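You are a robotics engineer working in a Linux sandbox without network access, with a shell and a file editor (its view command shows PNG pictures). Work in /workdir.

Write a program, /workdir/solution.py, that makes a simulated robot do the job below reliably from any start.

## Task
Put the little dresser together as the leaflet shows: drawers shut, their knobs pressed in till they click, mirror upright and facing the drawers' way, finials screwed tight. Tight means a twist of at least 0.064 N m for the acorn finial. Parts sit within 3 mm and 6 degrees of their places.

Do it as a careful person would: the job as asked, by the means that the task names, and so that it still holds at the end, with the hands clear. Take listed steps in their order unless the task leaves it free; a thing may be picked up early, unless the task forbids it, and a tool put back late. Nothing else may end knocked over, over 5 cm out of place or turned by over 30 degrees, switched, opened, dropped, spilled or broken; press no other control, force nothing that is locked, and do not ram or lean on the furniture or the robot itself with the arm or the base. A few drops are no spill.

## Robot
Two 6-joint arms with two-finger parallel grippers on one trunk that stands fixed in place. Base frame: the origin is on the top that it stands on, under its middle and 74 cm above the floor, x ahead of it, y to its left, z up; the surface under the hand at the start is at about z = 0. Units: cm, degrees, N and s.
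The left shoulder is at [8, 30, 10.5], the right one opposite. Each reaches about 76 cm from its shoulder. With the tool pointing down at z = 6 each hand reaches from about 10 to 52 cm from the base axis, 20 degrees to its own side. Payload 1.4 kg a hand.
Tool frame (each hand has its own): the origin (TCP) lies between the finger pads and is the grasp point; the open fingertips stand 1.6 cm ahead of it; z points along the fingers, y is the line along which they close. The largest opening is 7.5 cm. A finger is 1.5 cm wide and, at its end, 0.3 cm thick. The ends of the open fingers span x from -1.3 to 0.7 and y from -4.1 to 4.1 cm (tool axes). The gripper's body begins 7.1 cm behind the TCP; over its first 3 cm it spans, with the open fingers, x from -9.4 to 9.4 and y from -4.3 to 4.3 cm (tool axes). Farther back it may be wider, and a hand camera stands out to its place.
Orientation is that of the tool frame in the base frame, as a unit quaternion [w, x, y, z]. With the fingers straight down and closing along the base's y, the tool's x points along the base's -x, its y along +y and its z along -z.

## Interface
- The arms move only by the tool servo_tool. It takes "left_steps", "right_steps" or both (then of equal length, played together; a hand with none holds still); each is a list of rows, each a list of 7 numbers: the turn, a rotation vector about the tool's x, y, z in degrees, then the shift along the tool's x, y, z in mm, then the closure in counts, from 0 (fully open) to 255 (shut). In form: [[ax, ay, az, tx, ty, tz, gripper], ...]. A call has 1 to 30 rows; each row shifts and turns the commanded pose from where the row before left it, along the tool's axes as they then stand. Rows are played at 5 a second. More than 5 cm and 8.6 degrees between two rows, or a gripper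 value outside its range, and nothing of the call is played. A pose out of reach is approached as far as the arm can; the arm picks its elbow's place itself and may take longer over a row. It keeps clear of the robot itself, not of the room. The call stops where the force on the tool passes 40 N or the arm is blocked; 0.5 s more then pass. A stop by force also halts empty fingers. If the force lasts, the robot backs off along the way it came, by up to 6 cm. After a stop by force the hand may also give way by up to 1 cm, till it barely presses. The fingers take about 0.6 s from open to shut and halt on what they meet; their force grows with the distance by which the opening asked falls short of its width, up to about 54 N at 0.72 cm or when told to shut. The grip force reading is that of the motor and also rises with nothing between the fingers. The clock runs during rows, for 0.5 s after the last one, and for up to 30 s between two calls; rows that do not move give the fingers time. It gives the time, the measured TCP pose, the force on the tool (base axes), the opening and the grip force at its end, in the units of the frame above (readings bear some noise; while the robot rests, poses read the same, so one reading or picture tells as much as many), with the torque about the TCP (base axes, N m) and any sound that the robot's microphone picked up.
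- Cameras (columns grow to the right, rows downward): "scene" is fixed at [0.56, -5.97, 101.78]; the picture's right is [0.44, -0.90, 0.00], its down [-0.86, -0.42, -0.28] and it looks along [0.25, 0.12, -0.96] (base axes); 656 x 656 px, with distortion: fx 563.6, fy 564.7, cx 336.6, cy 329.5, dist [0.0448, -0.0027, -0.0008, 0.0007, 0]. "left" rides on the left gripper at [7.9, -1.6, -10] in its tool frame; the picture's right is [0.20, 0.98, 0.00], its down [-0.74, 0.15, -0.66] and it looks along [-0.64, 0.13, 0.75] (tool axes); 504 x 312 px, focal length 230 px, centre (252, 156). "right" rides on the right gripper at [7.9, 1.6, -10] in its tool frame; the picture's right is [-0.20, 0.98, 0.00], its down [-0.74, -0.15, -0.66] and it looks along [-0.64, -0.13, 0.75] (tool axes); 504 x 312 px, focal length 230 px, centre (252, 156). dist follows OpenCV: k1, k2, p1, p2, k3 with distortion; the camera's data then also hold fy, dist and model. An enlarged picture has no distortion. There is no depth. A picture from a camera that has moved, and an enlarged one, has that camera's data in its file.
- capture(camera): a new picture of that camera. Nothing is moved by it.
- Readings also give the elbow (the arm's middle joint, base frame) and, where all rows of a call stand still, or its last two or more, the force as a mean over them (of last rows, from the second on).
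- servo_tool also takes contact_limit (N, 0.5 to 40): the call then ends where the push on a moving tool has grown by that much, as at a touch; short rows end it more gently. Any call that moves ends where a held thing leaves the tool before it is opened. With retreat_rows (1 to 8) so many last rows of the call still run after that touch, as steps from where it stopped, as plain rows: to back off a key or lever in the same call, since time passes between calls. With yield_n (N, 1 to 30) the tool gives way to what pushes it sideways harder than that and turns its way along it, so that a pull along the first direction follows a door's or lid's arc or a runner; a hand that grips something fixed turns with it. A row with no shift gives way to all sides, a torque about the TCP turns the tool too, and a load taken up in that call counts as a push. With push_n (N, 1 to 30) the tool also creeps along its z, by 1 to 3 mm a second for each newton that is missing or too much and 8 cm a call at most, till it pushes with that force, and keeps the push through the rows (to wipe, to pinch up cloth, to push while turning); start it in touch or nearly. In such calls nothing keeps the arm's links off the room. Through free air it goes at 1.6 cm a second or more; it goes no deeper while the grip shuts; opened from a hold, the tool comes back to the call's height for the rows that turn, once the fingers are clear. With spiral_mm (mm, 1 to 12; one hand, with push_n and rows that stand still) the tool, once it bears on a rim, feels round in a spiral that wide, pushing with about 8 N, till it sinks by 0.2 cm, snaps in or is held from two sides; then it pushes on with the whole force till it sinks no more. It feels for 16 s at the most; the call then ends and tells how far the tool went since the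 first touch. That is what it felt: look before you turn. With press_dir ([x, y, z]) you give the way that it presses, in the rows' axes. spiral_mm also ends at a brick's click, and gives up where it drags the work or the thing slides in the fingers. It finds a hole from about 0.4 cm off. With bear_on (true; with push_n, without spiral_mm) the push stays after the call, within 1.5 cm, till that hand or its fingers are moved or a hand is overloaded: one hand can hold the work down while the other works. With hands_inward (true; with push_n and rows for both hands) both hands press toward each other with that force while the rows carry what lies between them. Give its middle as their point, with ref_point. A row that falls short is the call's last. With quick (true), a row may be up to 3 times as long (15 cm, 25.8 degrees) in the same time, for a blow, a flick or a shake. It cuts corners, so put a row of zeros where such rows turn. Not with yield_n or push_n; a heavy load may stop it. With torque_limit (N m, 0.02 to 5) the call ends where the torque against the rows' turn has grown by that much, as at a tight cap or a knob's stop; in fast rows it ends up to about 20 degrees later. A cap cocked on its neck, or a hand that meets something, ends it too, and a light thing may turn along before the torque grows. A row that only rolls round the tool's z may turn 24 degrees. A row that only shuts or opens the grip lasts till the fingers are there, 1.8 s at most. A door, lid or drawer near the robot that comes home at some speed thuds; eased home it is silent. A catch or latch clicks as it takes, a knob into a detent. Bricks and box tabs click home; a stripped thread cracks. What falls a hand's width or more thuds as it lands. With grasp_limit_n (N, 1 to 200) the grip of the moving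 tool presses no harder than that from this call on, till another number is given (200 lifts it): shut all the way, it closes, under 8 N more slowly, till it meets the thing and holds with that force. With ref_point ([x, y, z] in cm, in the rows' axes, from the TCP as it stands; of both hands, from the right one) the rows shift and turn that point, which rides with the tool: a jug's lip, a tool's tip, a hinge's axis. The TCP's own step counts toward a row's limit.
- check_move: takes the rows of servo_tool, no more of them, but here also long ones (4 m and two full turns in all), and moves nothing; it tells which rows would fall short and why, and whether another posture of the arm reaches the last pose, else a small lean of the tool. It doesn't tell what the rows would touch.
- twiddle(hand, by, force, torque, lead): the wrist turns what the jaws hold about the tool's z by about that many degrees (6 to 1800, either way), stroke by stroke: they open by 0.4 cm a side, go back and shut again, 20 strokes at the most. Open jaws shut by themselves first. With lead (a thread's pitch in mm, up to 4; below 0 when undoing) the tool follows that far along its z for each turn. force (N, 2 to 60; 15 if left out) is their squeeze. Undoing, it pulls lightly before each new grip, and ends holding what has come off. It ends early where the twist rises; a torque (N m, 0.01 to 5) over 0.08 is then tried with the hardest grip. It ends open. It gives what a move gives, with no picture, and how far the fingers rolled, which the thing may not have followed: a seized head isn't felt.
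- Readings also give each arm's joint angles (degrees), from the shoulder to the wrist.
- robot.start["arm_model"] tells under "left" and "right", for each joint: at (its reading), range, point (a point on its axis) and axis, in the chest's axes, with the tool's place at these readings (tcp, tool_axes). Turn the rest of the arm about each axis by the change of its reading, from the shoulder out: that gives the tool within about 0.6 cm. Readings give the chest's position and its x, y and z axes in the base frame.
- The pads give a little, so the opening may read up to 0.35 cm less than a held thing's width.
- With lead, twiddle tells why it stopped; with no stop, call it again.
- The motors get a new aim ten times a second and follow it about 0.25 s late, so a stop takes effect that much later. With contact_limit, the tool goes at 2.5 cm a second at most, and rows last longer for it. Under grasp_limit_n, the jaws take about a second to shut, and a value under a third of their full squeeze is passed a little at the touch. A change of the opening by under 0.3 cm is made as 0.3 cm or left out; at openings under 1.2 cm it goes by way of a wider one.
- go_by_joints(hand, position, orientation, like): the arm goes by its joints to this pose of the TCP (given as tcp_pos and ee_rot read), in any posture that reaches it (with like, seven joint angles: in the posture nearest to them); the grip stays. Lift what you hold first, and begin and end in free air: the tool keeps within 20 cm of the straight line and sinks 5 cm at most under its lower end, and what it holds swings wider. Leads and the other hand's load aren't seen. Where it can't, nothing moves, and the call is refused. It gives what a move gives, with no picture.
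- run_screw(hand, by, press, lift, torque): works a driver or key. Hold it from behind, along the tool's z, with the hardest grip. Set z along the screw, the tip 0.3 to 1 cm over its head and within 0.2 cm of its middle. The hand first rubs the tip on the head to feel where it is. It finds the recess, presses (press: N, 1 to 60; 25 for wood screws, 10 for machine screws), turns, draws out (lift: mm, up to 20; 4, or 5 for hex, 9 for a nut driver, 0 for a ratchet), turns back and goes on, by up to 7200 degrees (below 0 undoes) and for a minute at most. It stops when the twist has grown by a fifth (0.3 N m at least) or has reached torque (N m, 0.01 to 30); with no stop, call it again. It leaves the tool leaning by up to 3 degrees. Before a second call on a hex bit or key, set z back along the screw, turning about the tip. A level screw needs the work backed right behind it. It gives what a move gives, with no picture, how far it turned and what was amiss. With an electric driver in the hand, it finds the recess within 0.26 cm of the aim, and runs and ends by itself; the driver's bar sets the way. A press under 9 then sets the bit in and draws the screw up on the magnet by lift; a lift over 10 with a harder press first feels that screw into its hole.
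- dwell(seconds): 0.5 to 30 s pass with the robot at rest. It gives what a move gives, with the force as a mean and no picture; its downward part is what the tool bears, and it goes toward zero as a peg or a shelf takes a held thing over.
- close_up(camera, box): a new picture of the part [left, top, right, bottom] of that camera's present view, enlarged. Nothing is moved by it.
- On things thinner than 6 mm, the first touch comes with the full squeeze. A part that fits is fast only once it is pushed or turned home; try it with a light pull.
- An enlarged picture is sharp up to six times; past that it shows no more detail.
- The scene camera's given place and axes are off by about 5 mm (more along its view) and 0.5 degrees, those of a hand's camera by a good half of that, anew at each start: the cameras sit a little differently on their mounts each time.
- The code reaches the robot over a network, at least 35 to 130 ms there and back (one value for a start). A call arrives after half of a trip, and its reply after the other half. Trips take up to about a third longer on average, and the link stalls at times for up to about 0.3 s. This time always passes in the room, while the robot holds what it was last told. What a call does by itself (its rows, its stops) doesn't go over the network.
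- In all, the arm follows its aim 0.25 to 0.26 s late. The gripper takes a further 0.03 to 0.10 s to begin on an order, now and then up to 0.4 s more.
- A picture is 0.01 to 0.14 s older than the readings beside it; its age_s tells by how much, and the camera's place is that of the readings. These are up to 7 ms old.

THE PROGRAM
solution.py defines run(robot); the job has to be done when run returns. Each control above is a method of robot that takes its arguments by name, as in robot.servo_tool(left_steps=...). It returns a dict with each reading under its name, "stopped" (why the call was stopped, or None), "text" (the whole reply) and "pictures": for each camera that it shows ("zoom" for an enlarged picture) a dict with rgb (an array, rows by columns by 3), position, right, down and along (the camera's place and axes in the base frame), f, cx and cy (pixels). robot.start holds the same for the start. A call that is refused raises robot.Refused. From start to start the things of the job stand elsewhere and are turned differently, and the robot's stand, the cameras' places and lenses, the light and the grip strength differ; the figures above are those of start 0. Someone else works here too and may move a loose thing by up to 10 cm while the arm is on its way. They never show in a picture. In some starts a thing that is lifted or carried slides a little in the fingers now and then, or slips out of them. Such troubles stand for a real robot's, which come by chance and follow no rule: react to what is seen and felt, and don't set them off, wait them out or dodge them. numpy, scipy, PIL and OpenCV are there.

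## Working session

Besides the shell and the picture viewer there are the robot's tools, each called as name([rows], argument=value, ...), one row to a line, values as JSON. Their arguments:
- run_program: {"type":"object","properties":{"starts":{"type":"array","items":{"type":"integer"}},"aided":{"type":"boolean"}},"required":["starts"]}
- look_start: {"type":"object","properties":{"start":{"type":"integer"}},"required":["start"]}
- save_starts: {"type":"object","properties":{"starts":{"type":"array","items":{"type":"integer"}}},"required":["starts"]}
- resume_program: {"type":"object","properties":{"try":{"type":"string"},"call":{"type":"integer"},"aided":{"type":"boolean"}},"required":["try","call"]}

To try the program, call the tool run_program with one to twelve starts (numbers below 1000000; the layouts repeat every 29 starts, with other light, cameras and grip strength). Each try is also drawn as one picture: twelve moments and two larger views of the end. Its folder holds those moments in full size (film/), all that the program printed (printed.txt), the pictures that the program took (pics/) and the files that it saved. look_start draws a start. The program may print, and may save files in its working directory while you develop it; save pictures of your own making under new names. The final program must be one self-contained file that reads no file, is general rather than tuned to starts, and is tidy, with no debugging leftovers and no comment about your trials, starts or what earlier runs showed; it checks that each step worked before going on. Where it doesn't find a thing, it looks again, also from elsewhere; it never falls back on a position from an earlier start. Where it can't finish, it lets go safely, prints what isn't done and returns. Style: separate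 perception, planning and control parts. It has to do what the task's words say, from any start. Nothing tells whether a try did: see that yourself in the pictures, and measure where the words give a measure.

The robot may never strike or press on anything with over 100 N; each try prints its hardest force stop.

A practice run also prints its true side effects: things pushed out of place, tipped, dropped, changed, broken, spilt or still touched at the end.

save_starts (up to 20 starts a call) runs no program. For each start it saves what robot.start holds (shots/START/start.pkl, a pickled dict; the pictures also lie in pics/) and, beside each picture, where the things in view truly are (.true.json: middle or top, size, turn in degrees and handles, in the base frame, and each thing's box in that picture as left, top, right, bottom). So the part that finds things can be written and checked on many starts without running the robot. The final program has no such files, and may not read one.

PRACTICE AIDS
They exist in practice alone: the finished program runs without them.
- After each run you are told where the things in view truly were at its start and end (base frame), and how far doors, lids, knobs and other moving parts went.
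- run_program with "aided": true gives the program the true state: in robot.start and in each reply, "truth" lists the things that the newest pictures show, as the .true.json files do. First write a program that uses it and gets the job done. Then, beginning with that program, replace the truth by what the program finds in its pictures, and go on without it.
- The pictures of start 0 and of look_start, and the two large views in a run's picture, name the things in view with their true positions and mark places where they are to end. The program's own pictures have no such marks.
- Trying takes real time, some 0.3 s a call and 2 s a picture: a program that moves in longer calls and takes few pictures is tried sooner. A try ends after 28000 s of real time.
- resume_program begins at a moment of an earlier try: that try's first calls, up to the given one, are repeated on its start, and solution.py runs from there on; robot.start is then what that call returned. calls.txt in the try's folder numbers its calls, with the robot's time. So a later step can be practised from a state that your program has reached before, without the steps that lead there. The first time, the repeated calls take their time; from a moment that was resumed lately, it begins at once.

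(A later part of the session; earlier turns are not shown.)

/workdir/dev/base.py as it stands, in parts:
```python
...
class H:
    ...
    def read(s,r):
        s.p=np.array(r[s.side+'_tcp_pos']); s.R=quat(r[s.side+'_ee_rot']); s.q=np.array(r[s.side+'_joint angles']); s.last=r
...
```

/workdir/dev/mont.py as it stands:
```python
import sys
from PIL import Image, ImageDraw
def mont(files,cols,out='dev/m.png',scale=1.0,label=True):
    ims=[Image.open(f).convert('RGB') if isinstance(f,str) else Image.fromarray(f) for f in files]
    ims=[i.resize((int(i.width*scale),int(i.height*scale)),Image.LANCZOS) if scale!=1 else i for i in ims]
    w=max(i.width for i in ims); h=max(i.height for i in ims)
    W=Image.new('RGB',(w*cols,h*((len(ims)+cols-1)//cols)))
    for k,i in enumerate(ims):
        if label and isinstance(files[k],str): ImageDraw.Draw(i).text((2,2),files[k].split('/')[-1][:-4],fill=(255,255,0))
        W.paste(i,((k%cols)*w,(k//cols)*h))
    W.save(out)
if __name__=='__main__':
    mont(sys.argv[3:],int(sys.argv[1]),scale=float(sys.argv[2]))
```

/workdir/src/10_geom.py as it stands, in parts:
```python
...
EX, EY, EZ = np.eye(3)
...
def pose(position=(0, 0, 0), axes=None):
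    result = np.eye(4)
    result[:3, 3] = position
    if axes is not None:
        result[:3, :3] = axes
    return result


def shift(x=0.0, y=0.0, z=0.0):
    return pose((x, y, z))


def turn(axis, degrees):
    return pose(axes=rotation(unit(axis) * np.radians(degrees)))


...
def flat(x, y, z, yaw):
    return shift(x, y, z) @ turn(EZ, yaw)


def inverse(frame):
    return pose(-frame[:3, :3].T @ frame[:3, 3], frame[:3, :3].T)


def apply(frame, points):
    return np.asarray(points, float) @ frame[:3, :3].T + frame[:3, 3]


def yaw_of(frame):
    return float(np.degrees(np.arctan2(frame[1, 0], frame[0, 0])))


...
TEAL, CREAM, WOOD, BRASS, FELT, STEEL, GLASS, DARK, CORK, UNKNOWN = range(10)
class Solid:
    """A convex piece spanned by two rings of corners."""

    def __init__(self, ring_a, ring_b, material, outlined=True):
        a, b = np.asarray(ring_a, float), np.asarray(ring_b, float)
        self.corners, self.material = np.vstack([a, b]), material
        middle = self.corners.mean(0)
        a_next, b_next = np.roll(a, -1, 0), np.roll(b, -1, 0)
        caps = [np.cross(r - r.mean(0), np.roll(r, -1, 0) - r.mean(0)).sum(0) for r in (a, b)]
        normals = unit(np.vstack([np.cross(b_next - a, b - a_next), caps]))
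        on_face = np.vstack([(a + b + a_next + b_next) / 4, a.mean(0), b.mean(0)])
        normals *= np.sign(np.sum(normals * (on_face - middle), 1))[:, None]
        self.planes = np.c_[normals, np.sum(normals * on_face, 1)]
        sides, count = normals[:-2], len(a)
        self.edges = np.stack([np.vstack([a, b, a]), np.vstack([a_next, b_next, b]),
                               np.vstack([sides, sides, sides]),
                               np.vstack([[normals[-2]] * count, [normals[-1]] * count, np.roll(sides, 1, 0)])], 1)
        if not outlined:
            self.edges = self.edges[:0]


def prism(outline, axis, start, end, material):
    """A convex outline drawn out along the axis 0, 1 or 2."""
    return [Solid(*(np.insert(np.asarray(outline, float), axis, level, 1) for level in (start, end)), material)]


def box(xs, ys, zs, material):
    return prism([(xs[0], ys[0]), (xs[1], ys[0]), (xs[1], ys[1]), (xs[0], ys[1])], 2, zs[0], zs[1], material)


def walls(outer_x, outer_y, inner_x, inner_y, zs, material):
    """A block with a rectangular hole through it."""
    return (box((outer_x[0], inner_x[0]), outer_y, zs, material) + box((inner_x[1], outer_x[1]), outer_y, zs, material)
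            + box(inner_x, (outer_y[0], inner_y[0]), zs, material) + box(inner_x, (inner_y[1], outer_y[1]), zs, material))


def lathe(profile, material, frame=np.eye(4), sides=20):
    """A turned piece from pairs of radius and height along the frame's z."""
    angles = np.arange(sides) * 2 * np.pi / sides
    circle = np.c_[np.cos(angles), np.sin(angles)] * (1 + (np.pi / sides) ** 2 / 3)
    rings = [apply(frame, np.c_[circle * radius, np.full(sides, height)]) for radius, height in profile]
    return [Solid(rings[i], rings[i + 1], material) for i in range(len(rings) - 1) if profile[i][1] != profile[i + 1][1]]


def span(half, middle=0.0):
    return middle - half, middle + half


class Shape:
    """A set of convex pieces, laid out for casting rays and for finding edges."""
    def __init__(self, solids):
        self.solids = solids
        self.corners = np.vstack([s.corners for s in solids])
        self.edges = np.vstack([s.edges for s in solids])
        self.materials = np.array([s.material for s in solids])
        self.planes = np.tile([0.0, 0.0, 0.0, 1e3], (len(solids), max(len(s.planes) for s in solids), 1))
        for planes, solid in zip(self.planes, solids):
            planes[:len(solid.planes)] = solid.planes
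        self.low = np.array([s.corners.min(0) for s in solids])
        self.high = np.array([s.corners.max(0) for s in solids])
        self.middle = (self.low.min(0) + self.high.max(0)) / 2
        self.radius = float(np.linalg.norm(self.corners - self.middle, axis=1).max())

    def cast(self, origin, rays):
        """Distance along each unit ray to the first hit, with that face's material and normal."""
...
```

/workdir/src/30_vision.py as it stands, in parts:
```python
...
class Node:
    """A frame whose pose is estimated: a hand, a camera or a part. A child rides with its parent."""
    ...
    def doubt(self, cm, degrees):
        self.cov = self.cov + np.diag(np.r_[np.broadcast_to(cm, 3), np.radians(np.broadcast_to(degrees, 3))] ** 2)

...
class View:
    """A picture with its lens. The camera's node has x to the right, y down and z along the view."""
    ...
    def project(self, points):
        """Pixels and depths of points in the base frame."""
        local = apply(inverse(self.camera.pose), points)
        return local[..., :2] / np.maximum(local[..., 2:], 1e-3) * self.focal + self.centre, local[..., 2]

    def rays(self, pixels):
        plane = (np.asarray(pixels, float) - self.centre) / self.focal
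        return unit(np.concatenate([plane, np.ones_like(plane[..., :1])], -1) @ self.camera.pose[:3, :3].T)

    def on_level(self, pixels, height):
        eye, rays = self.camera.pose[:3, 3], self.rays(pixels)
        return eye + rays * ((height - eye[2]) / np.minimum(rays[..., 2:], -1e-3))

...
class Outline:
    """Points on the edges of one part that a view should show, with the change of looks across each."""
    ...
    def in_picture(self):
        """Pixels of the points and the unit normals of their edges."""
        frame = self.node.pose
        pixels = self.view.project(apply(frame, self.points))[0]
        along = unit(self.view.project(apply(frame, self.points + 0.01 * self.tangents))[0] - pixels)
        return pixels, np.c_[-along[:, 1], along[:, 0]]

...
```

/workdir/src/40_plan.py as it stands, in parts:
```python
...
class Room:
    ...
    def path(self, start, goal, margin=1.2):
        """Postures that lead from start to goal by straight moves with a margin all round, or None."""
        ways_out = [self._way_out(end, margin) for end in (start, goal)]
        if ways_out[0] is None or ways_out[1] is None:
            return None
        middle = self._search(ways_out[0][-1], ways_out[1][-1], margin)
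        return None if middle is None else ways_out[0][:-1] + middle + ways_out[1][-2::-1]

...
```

```bash
cd /workdir
python3 - <<'E'
s=open('src/10_geom.py').read()
s=s.replace('''def lathe(profile, material, frame=np.eye(4), sides=20):
    """A turned piece from pairs of radius and height along the frame's z."""''','''def lathe(profile, material, frame=np.eye(4), sides=16, smooth=False):
    """A turned piece from pairs of radius and height along the frame's z. A smooth one shows its silhouette only."""''')
s=s.replace('''    return [Solid(rings[i], rings[i + 1], material) for i in range(len(rings) - 1) if profile[i][1] != profile[i + 1][1]]''',
'''    return [Solid(rings[i], rings[i + 1], material, smooth) for i in range(len(rings) - 1)
            if profile[i][1] != profile[i + 1][1]]''')
s=s.replace("def __init__(self, ring_a, ring_b, material, outlined=True):","def __init__(self, ring_a, ring_b, material, smooth=False):")
s=s.replace('''        if not outlined:
            self.edges = self.edges[:0]
''','''        self.creased = np.full(3 * count, not smooth)
''')
s=s.replace('''        self.materials = np.array([s.material''','''        self.creased = np.concatenate([s.creased for s in solids])
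        self.materials = np.array([s.material''')
open('src/10_geom.py','w').write(s)
E
cat > src/20_shapes.py <<'E'


# Every part has x to the side, y to the back and z up as it sits in the dresser; knobs have z along their pin.

def chest_shape():
    pieces = walls(span(11.4), span(5.66), span(6.05), span(0.45, 2.37), (6.76, 7.51), TEAL)
    pieces += box(span(11.2), span(5.52), (6.35, 6.76), TEAL)
    for heights in ((1.22, 1.9), (6.04, 6.35)):
        pieces += box(span(11.0), (-5.5, 5.46), heights, TEAL)
    for xs in ((-11.0, -10.25), span(0.37), (10.25, 11.0)):
        pieces += box(xs, (-5.5, 5.46), (1.9, 6.04), TEAL)
    pieces += box(span(11.0), (4.8, 5.46), (1.9, 6.04), TEAL)
    for x in (-8.81, 8.81):
        pieces += walls(span(1.48, x), span(1.48, 2.37), span(0.62, x), span(0.62, 2.37), (7.51, 8.6), TEAL)
    return Shape(pieces)


def drawer_shape():
    pieces = box(span(5.2), (-1.0, 0), (-2.24, 2.3), CREAM)
    for xs in ((-4.85, -4.34), (4.34, 4.85)):
        pieces += box(xs, (0, 9.63), (-1.99, 1.89), WOOD)
    for ys in ((0, 0.5), (9.0, 9.48)):
        pieces += box(span(4.34), ys, (-1.99, 1.88), WOOD)
    pieces += box(span(4.34), (0.5, 9.0), (-1.99, -1.48), FELT)
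    return Shape(pieces + lathe([(0.3, 0), (0.3, 4e-3)], DARK, shift(0, -1.0, 0.13) @ turn(EX, 90), 12))


def knob_shape():
    return Shape(lathe([(0.45, -2.28), (1.0, -2.01), (1.0, -1.01), (0.48, -0.71), (0.46, -0.39), (0.66, -0.2), (0.66, 0),
                        (0.27, 0), (0.27, 0.73), (0.18, 0.88)], BRASS))


def rail_shape():
    pieces, angles = [], np.linspace(0, np.pi, 9)
    for start, end, top in ((-6.0, -4.02, 3.0), (-4.02, -1.56, 3.2), (-1.56, 1.56, 3.5), (1.56, 4.02, 3.2), (4.02, 6.0, 3.0)):
        arc = np.c_[(start + end) / 2 + (end - start) / 2 * np.cos(angles), 1.83 + (top - 1.83) * np.sin(angles)]
        pieces += prism(np.vstack([[(end, 0)], arc, [(start, 0)]]), 1, -0.4, 0.4, CREAM)
    return Shape(pieces)


def post_shape():
    pieces = box(span(0.6), span(0.6), (0, 2.03), WOOD)
    for heights in ((2.03, 4.12), (10.25, 14.45)):
        pieces += box(span(0.79), span(0.79), heights, TEAL)
    pieces += lathe([(0.78, 4.12), (0.48, 4.63), (0.77, 5.42), (0.81, 5.73), (0.7, 7.09), (0.51, 9.3), (0.71, 9.64),
                     (0.53, 9.99), (0.58, 10.25)], TEAL, sides=12, smooth=True)
    pieces += lathe([(0.3, 14.45), (0.3, 15.37), (0.2, 15.5)], STEEL, sides=12)
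    pieces += box((0.79, 1.8), span(0.66), (11.25, 11.5), BRASS)
    for side in (-1, 1):
        cheek = np.array([(0.37, 11.5), (0.66, 11.5), (0.75, 12.85), (0.55, 12.85), (0.37, 12.45)]) * (side, 1)
        pieces += prism(cheek, 0, 0.79, 1.8, BRASS)
    return Shape(pieces)


def mirror_shape():
    def arch(inset):
        angles = np.linspace(0, np.pi, 15)
        top = np.c_[(6.7 - inset) * np.cos(angles), 10.15 + (14.4 - 10.15 - inset) * np.sin(angles)]
        return np.vstack([[(6.7 - inset, inset)], top, [(inset - 6.7, inset)]])

    outer, inner = arch(0), arch(1.18)
    pieces = prism(outer, 1, 0.19, 0.6, WOOD) + prism(inner, 1, -0.03, 0.19, GLASS)
    for i in range(len(outer)):
        pieces += prism([outer[i - 1], outer[i], inner[i], inner[i - 1]], 1, -0.58, 0.19, CREAM)
    for side in (-1, 1):
        pieces += lathe([(0.26, 6.7), (0.26, 7.9)], BRASS, shift(0, -0.04, 7.78) @ turn(EY, 90 * side), 12)
    return Shape(pieces)


def finial_shape():
    return Shape(lathe([(0.9, 0), (0.89, 0.13), (0.68, 0.6), (0.91, 1.23), (1.22, 1.59), (1.17, 2.41), (0.79, 3.01),
                        (0.19, 3.4)], CREAM, smooth=True))


def board_shape():
    pieces = box(span(36.0), span(15.0), (0, 0.6), CORK) + box((14.95, 27.0), (-11.5, -7.5), (0.6, 2.38), WOOD)
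    for side in (-1, 1):
        pieces += box(span(5.0, 23.5), (-2.5 + side * 0.51, -2.5 + side * 1.48), (0.6, 1.38), WOOD)
        pieces += box(span(5.0, 23.5), (5.5 + side * 0.67, 5.5 + side * 1.66), (0.6, 2.77), WOOD)
    for y in (0, 8):
        pieces += box(span(1.2, -31.5), span(1.6, y - 8.4), (0.6, 1.39), WOOD)
        for side in (-1, 1):
            pieces += box((side * 0.7 - 31.5, side * 0.95 - 31.5), span(1.52, y - 8.4), (1.39, 1.61), WOOD)
    return Shape(pieces)


def finger_shape(gap):
    """Both fingers and the gripper's body, in the tool's frame."""
    pieces = []
    for side in (-1, 1):
        rings = [[(front, side * (gap / 2 + inner), z), (front, side * (gap / 2 + outer), z),
                  (back, side * (gap / 2 + outer), z), (back, side * (gap / 2 + inner), z)]
                 for z, front, back, inner, outer in ((1.65, 0.5, -0.71, 0.02, 0.31), (-0.94, 0.58, -2.82, 0.06, 0.68),
                                                      (-5.73, 0.54, -6.72, 0.38, 2.69))]
        pieces += [Solid(rings[0], rings[1], DARK), Solid(rings[1], rings[2], DARK)]
    return Shape(pieces + box((-9.4, 0.7), span(4.6), (-8.0, -4.9), UNKNOWN))
E
cat > dev/lib.py <<'E'
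import sys,pickle,json,time,os,glob
sys.path.insert(0,'/workdir/dev')
for _f in sorted(glob.glob('/workdir/src/*.py')): exec(compile(open(_f).read(),_f,'exec'))
from mont import mont
np.set_printoptions(precision=2,suppress=True,linewidth=200)
def campose(p):
    R=Rotation.from_matrix(np.c_[p['right'],p['down'],p['along']]).as_matrix(); return pose(p['position'],R)
def draw(view,nodes,scene,up=1,im=None):
    im=cv2.resize(view.rgb,None,fx=up,fy=up,interpolation=cv2.INTER_CUBIC) if im is None else im
    for n in nodes:
        o=Outline(view,n,scene,spacing=3/up,most=3000)
        if len(o.points)==0: continue
        for u in o.in_picture()[0]:
            x,y=np.round((u+0.5)*up-0.5).astype(int); im[y,x]=(255,255,0) if im[y,x].mean()<150 else (255,0,0)
    return im
MAKE={'little teal chest':'chest','little drawer':'drawer','scalloped rail':'rail','mirror post':'post','arched mirror':'mirror','brass drawer knob':'knob','acorn finial':'finial','dresser project board':'board'}
def truepose(t):
    k=MAKE[t['name']]; c=np.array(t['centre'],float); F=flat(*c,t['yaw'])
    if k=='board': return F@shift(z=-1.4)
    if k=='chest': return F@shift(z=-4.3)
    if k=='drawer': return F@turn(EX,-1.8)@shift(y=-4.3)
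    if k=='rail': return F@shift(z=-1.75)
    if k=='post': return F@shift(-0.5,0,-7.75)
    if k=='mirror': return F@shift(z=-7.2)
    if k=='knob': return F@turn(EX,-90)@shift(z=0.7)
    if k=='finial': return F@turn(EX,t['tilt'])@shift(z=-1.7)
def things(start):
    out=[]
    for c in ('scene','left','right'):
        for t in json.load(open(f'/workdir/shots/{start}/pics/000_{c}.true.json'))['things']:
            if t['name'] in MAKE and not any(t['centre']==o['centre'] and t['name']==o['name'] for o in out): out.append(t)
    return out
E
cat > dev/t8.py <<'E'
from lib import *
SH={k:globals()[k+'_shape']() for k in MAKE.values()}
names='TEAL CREAM WOOD BRASS FELT STEEL GLASS DARK CORK UNKNOWN'.split()
acc={m:[] for m in range(10)}; ims=[]
for st in range(20):
    S=pickle.load(open(f'shots/{st}/start.pkl','rb')); T=things(st)
    sc=[Node(MAKE[t['name']],truepose(t),SH[MAKE[t['name']]]) for t in T]
    c=Node('c',campose(S['pictures']['scene'])); c.doubt(0.5,0.6); v=View(S['pictures']['scene'],c)
    fit([(v,n) for n in sc if n.name in('chest','drawer','board')],sc,[c],reaches=(10,6,3))
    u=np.stack(np.meshgrid(np.arange(0,656,2),np.arange(0,656,2)),-1).reshape(-1,2)
    d,ow,mat,nr=cast(sc,c.pose[:3,3],v.rays(u)); L=v.looks[u[:,1],u[:,0]]
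    P=v.on_level(u,0); tab=(ow<0)&(P[:,0]>8)&(P[:,0]<15)&(np.abs(P[:,1])<20)
    cork=np.median(L[(mat==CORK)&(L[:,1]>0.15)],0)
    print(st,'cork',cork,'table',np.median(L[tab],0)-cork,'teal',np.median(L[(mat==TEAL)&(L[:,1]<-0.2)],0)-cork,'cream',np.median(L[(mat==CREAM)&(nr[:,2]>0.5)],0)-cork,'wood',np.median(L[(mat==WOOD)&(nr[:,2]>0.5)],0)-cork, 'felt',np.median(L[(mat==FELT)],0)-cork if (mat==FELT).any() else 0)
    if st<20: 
        q=v.project(np.array([[31,-20,0]]))[0][0].astype(int); ims.append(cv2.getRectSubPix(v.rgb,(280,240),(float(q[0]),float(q[1]))))
mont(ims,5)
E
python3 dev/t8.py 2>&1 | grep -v -i warn
```

```text
0 cork [ 4.74  0.25 -0.27] table [ 0.26 -0.22  0.24] teal [-0.05 -0.62  0.29] cream [ 0.46 -0.16  0.14] wood [ 0.22 -0.06 -0.02] felt [-0.31  0.31  0.35]
1 cork [ 4.77  0.29 -0.3 ] table [ 0.23 -0.22  0.24] teal [-0.09 -0.63  0.3 ] cream [ 0.46 -0.18  0.16] wood [ 0.21 -0.07 -0.01] felt [-0.35  0.31  0.34]
2 cork [ 4.83  0.23 -0.28] table [ 0.25 -0.22  0.25] teal [-0.07 -0.62  0.29] cream [ 0.46 -0.17  0.15] wood [ 0.2  -0.07 -0.  ] felt [-0.33  0.31  0.35]
3 cork [ 4.79  0.23 -0.24] table [ 0.26 -0.22  0.25] teal [-0.05 -0.63  0.3 ] cream [ 0.52 -0.17  0.15] wood [ 0.24 -0.06 -0.02] felt [-0.27  0.31  0.35]
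4 cork [ 5.    0.28 -0.3 ] table [ 0.2  -0.22  0.25] teal [-0.14 -0.62  0.3 ] cream [ 0.46 -0.19  0.17] wood [ 0.17 -0.08  0.01] felt [-0.42  0.31  0.34]
5 cork [ 4.84  0.24 -0.26] table [ 0.22 -0.23  0.26] teal [-0.06 -0.64  0.31] cream [ 0.5  -0.18  0.17] wood [ 0.2  -0.09  0.01] felt [-0.25  0.26  0.34]
6 cork [ 4.98  0.28 -0.3 ] table [ 0.25 -0.22  0.25] teal [-0.1  -0.63  0.3 ] cream [ 0.46 -0.17  0.16] wood [ 0.21 -0.07 -0.  ] felt [-0.36  0.32  0.35]
7 cork [ 4.81  0.31 -0.33] table [ 0.25 -0.23  0.27] teal [-0.09 -0.65  0.32] cream [ 0.44 -0.19  0.19] wood [ 0.27 -0.11  0.07] felt [-0.31  0.24  0.35]
8 cork [ 4.91  0.27 -0.28] table [ 0.21 -0.23  0.25] teal [-0.08 -0.63  0.3 ] cream [ 0.5  -0.17  0.16] wood [ 0.21 -0.07 -0.01] felt [-0.38  0.3   0.35]
9 cork [ 4.73  0.23 -0.27] table [ 0.24 -0.21  0.24] teal [-0.1  -0.61  0.29] cream [ 0.49 -0.16  0.14] wood [ 0.22 -0.06 -0.01] felt [-0.4   0.32  0.34]
10 cork [ 4.88  0.25 -0.28] table [ 0.29 -0.23  0.26] teal [-0.07 -0.64  0.31] cream [ 0.55 -0.18  0.17] wood [ 0.27 -0.08  0.01] felt [-0.16  0.17  0.32]
11 cork [ 4.89  0.27 -0.27] table [ 0.25 -0.22  0.25] teal [-0.06 -0.63  0.3 ] cream [ 0.46 -0.17  0.16] wood [ 0.21 -0.07  0.  ] felt [-0.27  0.3   0.35]
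12 cork [ 5.02  0.27 -0.3 ] table [ 0.23 -0.22  0.25] teal [-0.08 -0.62  0.3 ] cream [ 0.43 -0.18  0.16] wood [ 0.21 -0.07  0.  ] felt [-0.3   0.32  0.35]
13 cork [ 4.76  0.25 -0.27] table [ 0.22 -0.22  0.24] teal [-0.11 -0.63  0.3 ] cream [ 0.42 -0.17  0.15] wood [ 0.18 -0.07 -0.02] felt [-0.41  0.3   0.34]
14 cork [ 4.79  0.25 -0.3 ] table [ 0.21 -0.22  0.24] teal [-0.1  -0.63  0.3 ] cream [ 0.47 -0.17  0.16] wood [ 0.2  -0.07 -0.01] felt [-0.41  0.31  0.34]
15 cork [ 4.97  0.29 -0.27] table [ 0.21 -0.22  0.24] teal [-0.1  -0.62  0.3 ] cream [ 0.47 -0.18  0.16] wood [ 0.18 -0.09  0.01] felt [-0.34  0.21  0.27]
16 cork [ 4.83  0.26 -0.26] table [ 0.22 -0.22  0.25] teal [-0.1  -0.63  0.3 ] cream [ 0.46 -0.17  0.15] wood [ 0.2  -0.07 -0.01] felt [-0.39  0.3   0.35]
17 cork [ 4.83  0.22 -0.22] table [ 0.27 -0.24  0.27] teal [-0.11 -0.65  0.32] cream [ 0.5  -0.19  0.18] wood [ 0.39 -0.22  0.24] felt [-0.13  0.2   0.33]
18 cork [ 4.96  0.23 -0.21] table [ 0.23 -0.22  0.25] teal [-0.07 -0.63  0.3 ] cream [ 0.45 -0.17  0.16] wood [ 0.21 -0.07  0.  ] felt [-0.36  0.32  0.36]
19 cork [ 4.76  0.29 -0.34] table [-0.45 -0.22  0.26] teal [-0.45 -0.6   0.29] cream [ 0.55 -0.18  0.17] wood [ 0.21 -0.08 -0.02] felt 0
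```

View /workdir/dev/m.png

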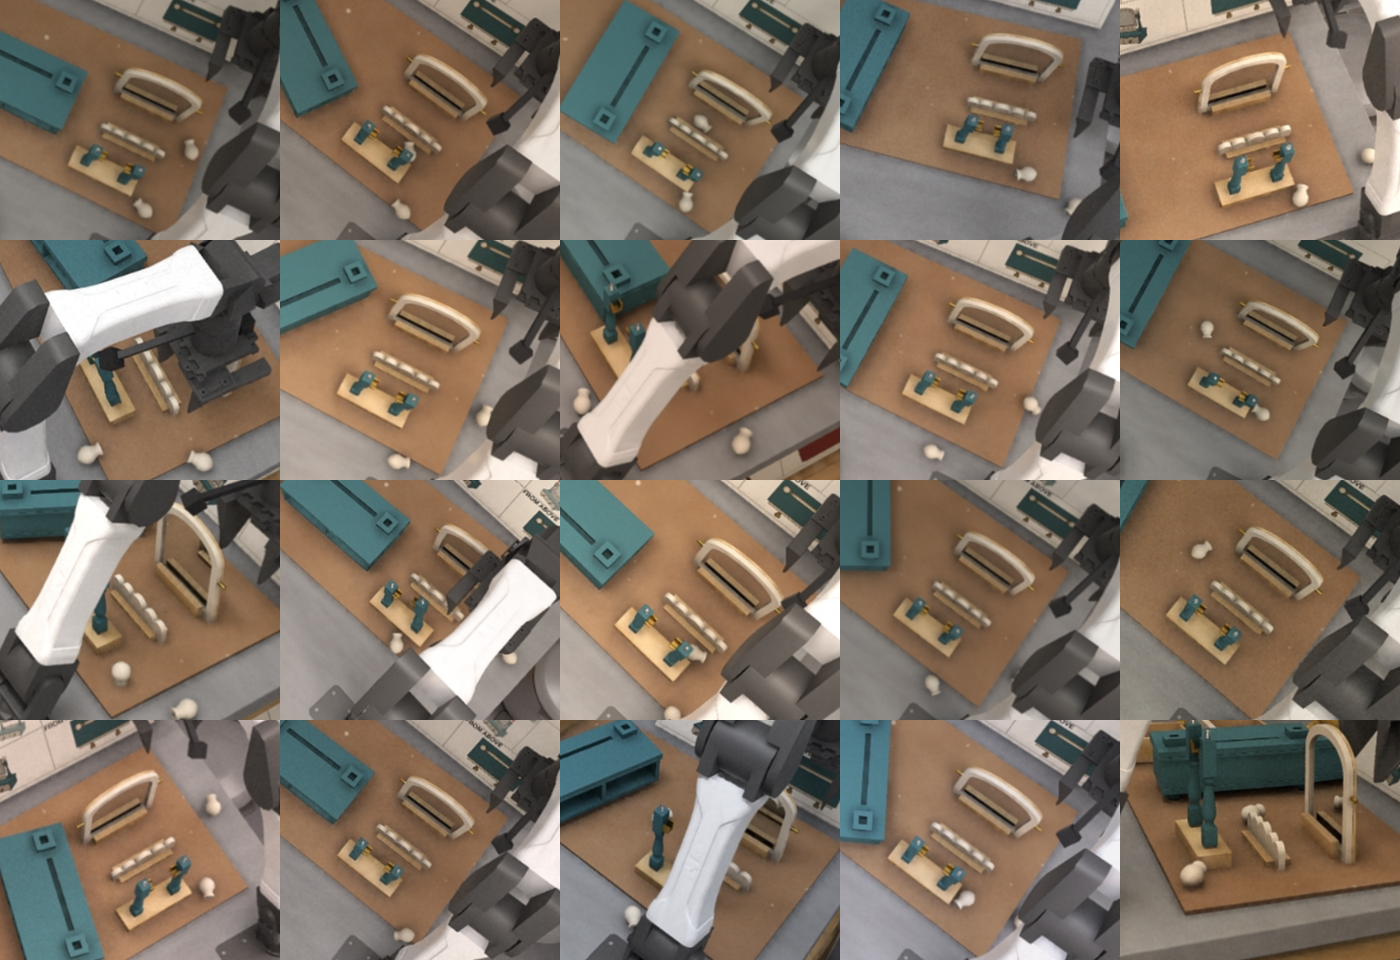

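```bash
cd /workdir; python3 - <<'E'
import sys; sys.path.insert(0,'dev')
from lib import *
for st in range(20):
    A=[t for c in ('scene','left','right') for t in json.load(open(f'shots/{st}/pics/000_{c}.true.json'))['things']]
    B=inverse(truepose([t for t in A if 'board' in t['name']][0]))
    l=[t for t in A if 'leaflet' in t['name']][0]; L=B@flat(*l['centre'],l['yaw']); sh=[t for t in A if 'shirt' in t['name']]
    ch=B@truepose([t for t in A if 'chest' in t['name']][0])
    S=pickle.load(open(f'shots/{st}/start.pkl','rb'))
    print(st,'leaf front',apply(L,[(-21,-9.65,0),(21,-9.65,0)])[:,:2].ravel().round(0),'shirt',apply(B,sh[0]['corners'])[:,1].min().round(0) if sh else '','chest',ch[:2,3].round(0),round(yaw_of(ch)),'fin',[(*apply(B,t['centre'])[:2].round(0).tolist(),t['centre'][2],t['tilt']) for t in things(st) if 'finial' in t['name']],'hands',apply(B,S['right_tcp_pos']).round(0),{t['name'] for t in A if t['name'] not in MAKE}-{'dresser leaflet','yellow t-shirt'} or '')
E
```

```text
0 leaf front [-6. 20. 36. 20.] shirt 19.0 chest [ 0. -2.] 0 fin [(30.0, -12.0, 1.8, 90), (34.0, 1.0, 1.8, 90)] hands [33. 11. 12.] 
1 leaf front [-7. 18. 35. 19.] shirt 17.0 chest [-1. -3.] -27 fin [(30.0, -15.0, 1.8, 90), (25.0, -6.0, 1.8, 90)] hands [33.  9. 13.] 
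2 leaf front [-8. 19. 34. 20.] shirt 17.0 chest [ 5. -1.] -87 fin [(28.0, -13.0, 1.8, 90), (23.0, 0.0, 1.8, 90)] hands [32. 10. 12.] 
3 leaf front [-3. 19. 39. 18.] shirt 17.0 chest [-4. -1.] -101 fin [(30.0, -12.0, 1.8, 90), (39.0, -15.0, 1.2, 90)] hands [38. -7. 12.] 
4 leaf front [-2. 19. 40. 19.] shirt 17.0 chest [-6.  1.] -89 fin [(27.0, -14.0, 1.8, 90), (41.0, -10.0, 1.2, 90)] hands [35. 10. 12.] 
5 leaf front [-7. 18. 35. 20.] shirt 17.0 chest [-2. -3.] 8 fin [(29.0, -16.0, 1.3, 98), (37.0, -3.0, 1.3, 97)] hands [29. -3. 12.] {'armchair leaflet'}
6 leaf front [-1. 20. 41. 20.] shirt 17.0 chest [2. 1.] -128 fin [(29.0, -16.0, 1.2, 90), (38.0, -3.0, 1.2, 90)] hands [35. 10. 12.] 
7 leaf front [-5. 18. 37. 18.] shirt 17.0 chest [ 3. -4.] 180 fin [(24.0, -17.0, 1.2, 90), (39.0, -1.0, 1.2, 90)] hands [35. 10. 12.] {'armchair leaflet', 'doll armchair'}
8 leaf front [-3. 17. 39. 19.] shirt 17.0 chest [ 1. -4.] -92 fin [(24.0, -18.0, 1.2, 90), (36.0, -3.0, 1.7, 58)] hands [35. 10. 12.] 
9 leaf front [-5. 21. 37. 21.] shirt 19.0 chest [-3.  0.] -88 fin [(29.0, -9.0, 1.8, 90), (13.0, -0.0, 1.8, 90)] hands [34.  9. 12.] 
10 leaf front [-2. 19. 40. 18.] shirt 20.0 chest [ 2. -0.] -117 fin [(32.0, -11.0, 2.3, 0), (40.0, -7.0, 1.2, 90)] hands [31.  9. 12.] {'armchair leaflet', 'doll armchair'}
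11 leaf front [ 2. 20. 44. 16.] shirt 20.0 chest [ 0. -2.] 0 fin [(24.0, -14.0, 1.8, 90), (40.0, -2.0, 1.2, 90)] hands [31. -6. 12.] 
12 leaf front [-7. 18. 35. 20.] shirt 17.0 chest [-1. -4.] 179 fin [(30.0, -15.0, 1.7, 57), (26.0, -6.0, 1.8, 90)] hands [31. 10. 12.] 
13 leaf front [-4. 17. 37. 18.] shirt 16.0 chest [-1. -0.] -53 fin [(28.0, -17.0, 1.2, 90), (39.0, -6.0, 1.2, 90)] hands [35. 10. 12.] 
14 leaf front [-2. 19. 40. 20.] shirt 17.0 chest [-5. -4.] -78 fin [(34.0, -18.0, 1.2, 90), (13.0, 1.0, 1.8, 90)] hands [35. 10. 12.] 
15 leaf front [-1. 19. 41. 18.] shirt 18.0 chest [ 6. -2.] -105 fin [(30.0, -12.0, 1.8, 90), (39.0, -0.0, 1.2, 90)] hands [35. 10. 12.] 
16 leaf front [-3. 19. 39. 17.] shirt 17.0 chest [ 0. -2.] 0 fin [(33.0, -15.0, 1.7, 58)] hands [35. 10. 12.] 
17 leaf front [-4. 17. 38. 18.] shirt 17.0 chest [-2. -4.] 73 fin [(20.0, -18.0, 1.2, 90), (12.0, -1.0, 1.8, 90)] hands [28. 10. 12.] 
18 leaf front [-2. 18. 40. 19.] shirt 17.0 chest [ 2. -4.] -57 fin [(29.0, -9.0, 1.8, 90), (38.0, -7.0, 1.2, 90)] hands [35. 10. 12.] 
19 leaf front [-4. 20. 38. 22.] shirt 18.0 chest [-1.  1.] -94 fin [(30.0, -13.0, 1.8, 90), (14.0, -1.0, 1.8, 90)] hands [28.  8. 12.] {'spindle', 'top rail', 'split spindle'}
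```

```bash
cd /workdir; python3 - <<'E'
import sys; sys.path.insert(0,'dev')
from lib import *
for st in (5,7,10,19):
    A=[t for c in ('scene',) for t in json.load(open(f'shots/{st}/pics/000_{c}.true.json'))['things']]
    print(st,[(t['name'],t['centre']) for t in A if t['name'] not in MAKE and t['name'] not in ('dresser leaflet','yellow t-shirt')])
for st in (3,5,11,19,17):
    S=pickle.load(open(f'shots/{st}/start.pkl','rb')); print(st,S['right_tcp_pos'],S['right_ee_rot'],S['right_joint angles'],S['left_tcp_pos'],S['left_joint angles'],S['chest position'],[(t['centre'],t['tilt'],t['yaw']) for t in things(st) if 'post' in t['name']])
mont([f'shots/{s}/pics/000_{c}.png' for s,c in ((3,'right'),(5,'right'),(11,'right'))],3)
E
```

```text
5 [('armchair leaflet', [49.5, -26.6, -21.2])]
7 [('armchair leaflet', [44.5, -21.6, -21.2]), ('doll armchair', [14.0, -21.5, -21.8])]
10 [('armchair leaflet', [49.5, -26.6, -21.2]), ('doll armchair', [19.0, -26.5, -21.8])]
19 [('top rail', [24.8, -26.5, -8.5]), ('spindle', [24.8, -31.3, -16.7]), ('split spindle', [24.8, -28.1, -16.7])]
3 [29.27, -37.42, 12.44] [-0.004, 0.008, 1.0, 0.006] [-15.5, 3.7, 0.0, 101.0, 75.9, 89.5, -14.6] [39.85, 29.35, 11.6] [0.6, 25.2, 0.0, 75.8, 79.4, 89.1, 1.0] [0.0, -0.0, 10.48] [([26.3, -17.3, 8.4], 0, -89.0), ([26.3, -22.5, 8.3], 7, 91.0)]
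5 [30.62, -29.5, 12.44] [-0.006, -0.004, 1.0, 0.006] [0.6, 4.5, 0.0, 100.2, 76.0, 89.3, 0.2] [39.79, 29.37, 11.69] [0.6, 25.1, 0.0, 75.7, 79.6, 89.3, 0.9] [-0.02, 0.0, 10.5] [([24.4, -18.1, 8.4], 0, -92.0), ([23.4, -23.6, 8.3], 8, 88.0)]
11 [30.57, -29.36, 12.33] [-0.009, 0.005, 1.0, 0.009] [0.6, 4.7, 0.0, 100.3, 76.0, 89.0, 1.1] [39.84, 29.38, 11.47] [0.5, 25.1, 0.0, 76.2, 79.1, 89.1, 0.9] [-0.0, -0.01, 10.52] [([25.6, -16.7, 8.4], 0, -85.0), ([26.7, -21.7, 8.3], 9, 95.0)]
19 [39.85, -29.9, 12.23] [-0.008, -0.005, 1.0, 0.008] [-0.1, 25.7, 0.0, 73.7, 81.4, 89.1, -0.7] [39.72, 29.32, 11.42] [0.7, 25.0, 0.0, 76.5, 79.1, 89.2, 0.8] [0.01, 0.01, 10.52] [([23.3, -18.8, 8.4], 0, -93.0), ([23.0, -24.8, 8.4], 0, 87.0)]
17 [39.83, -29.67, 12.19] [-0.01, 0.011, 1.0, 0.008] [0.0, 25.9, 0.0, 73.7, 81.5, 89.1, 1.1] [39.76, 29.35, 11.31] [0.5, 25.1, 0.0, 76.7, 78.8, 89.1, 1.1] [0.01, 0.01, 10.52] [([20.8, -19.2, 8.4], 0, -91.0)]
```

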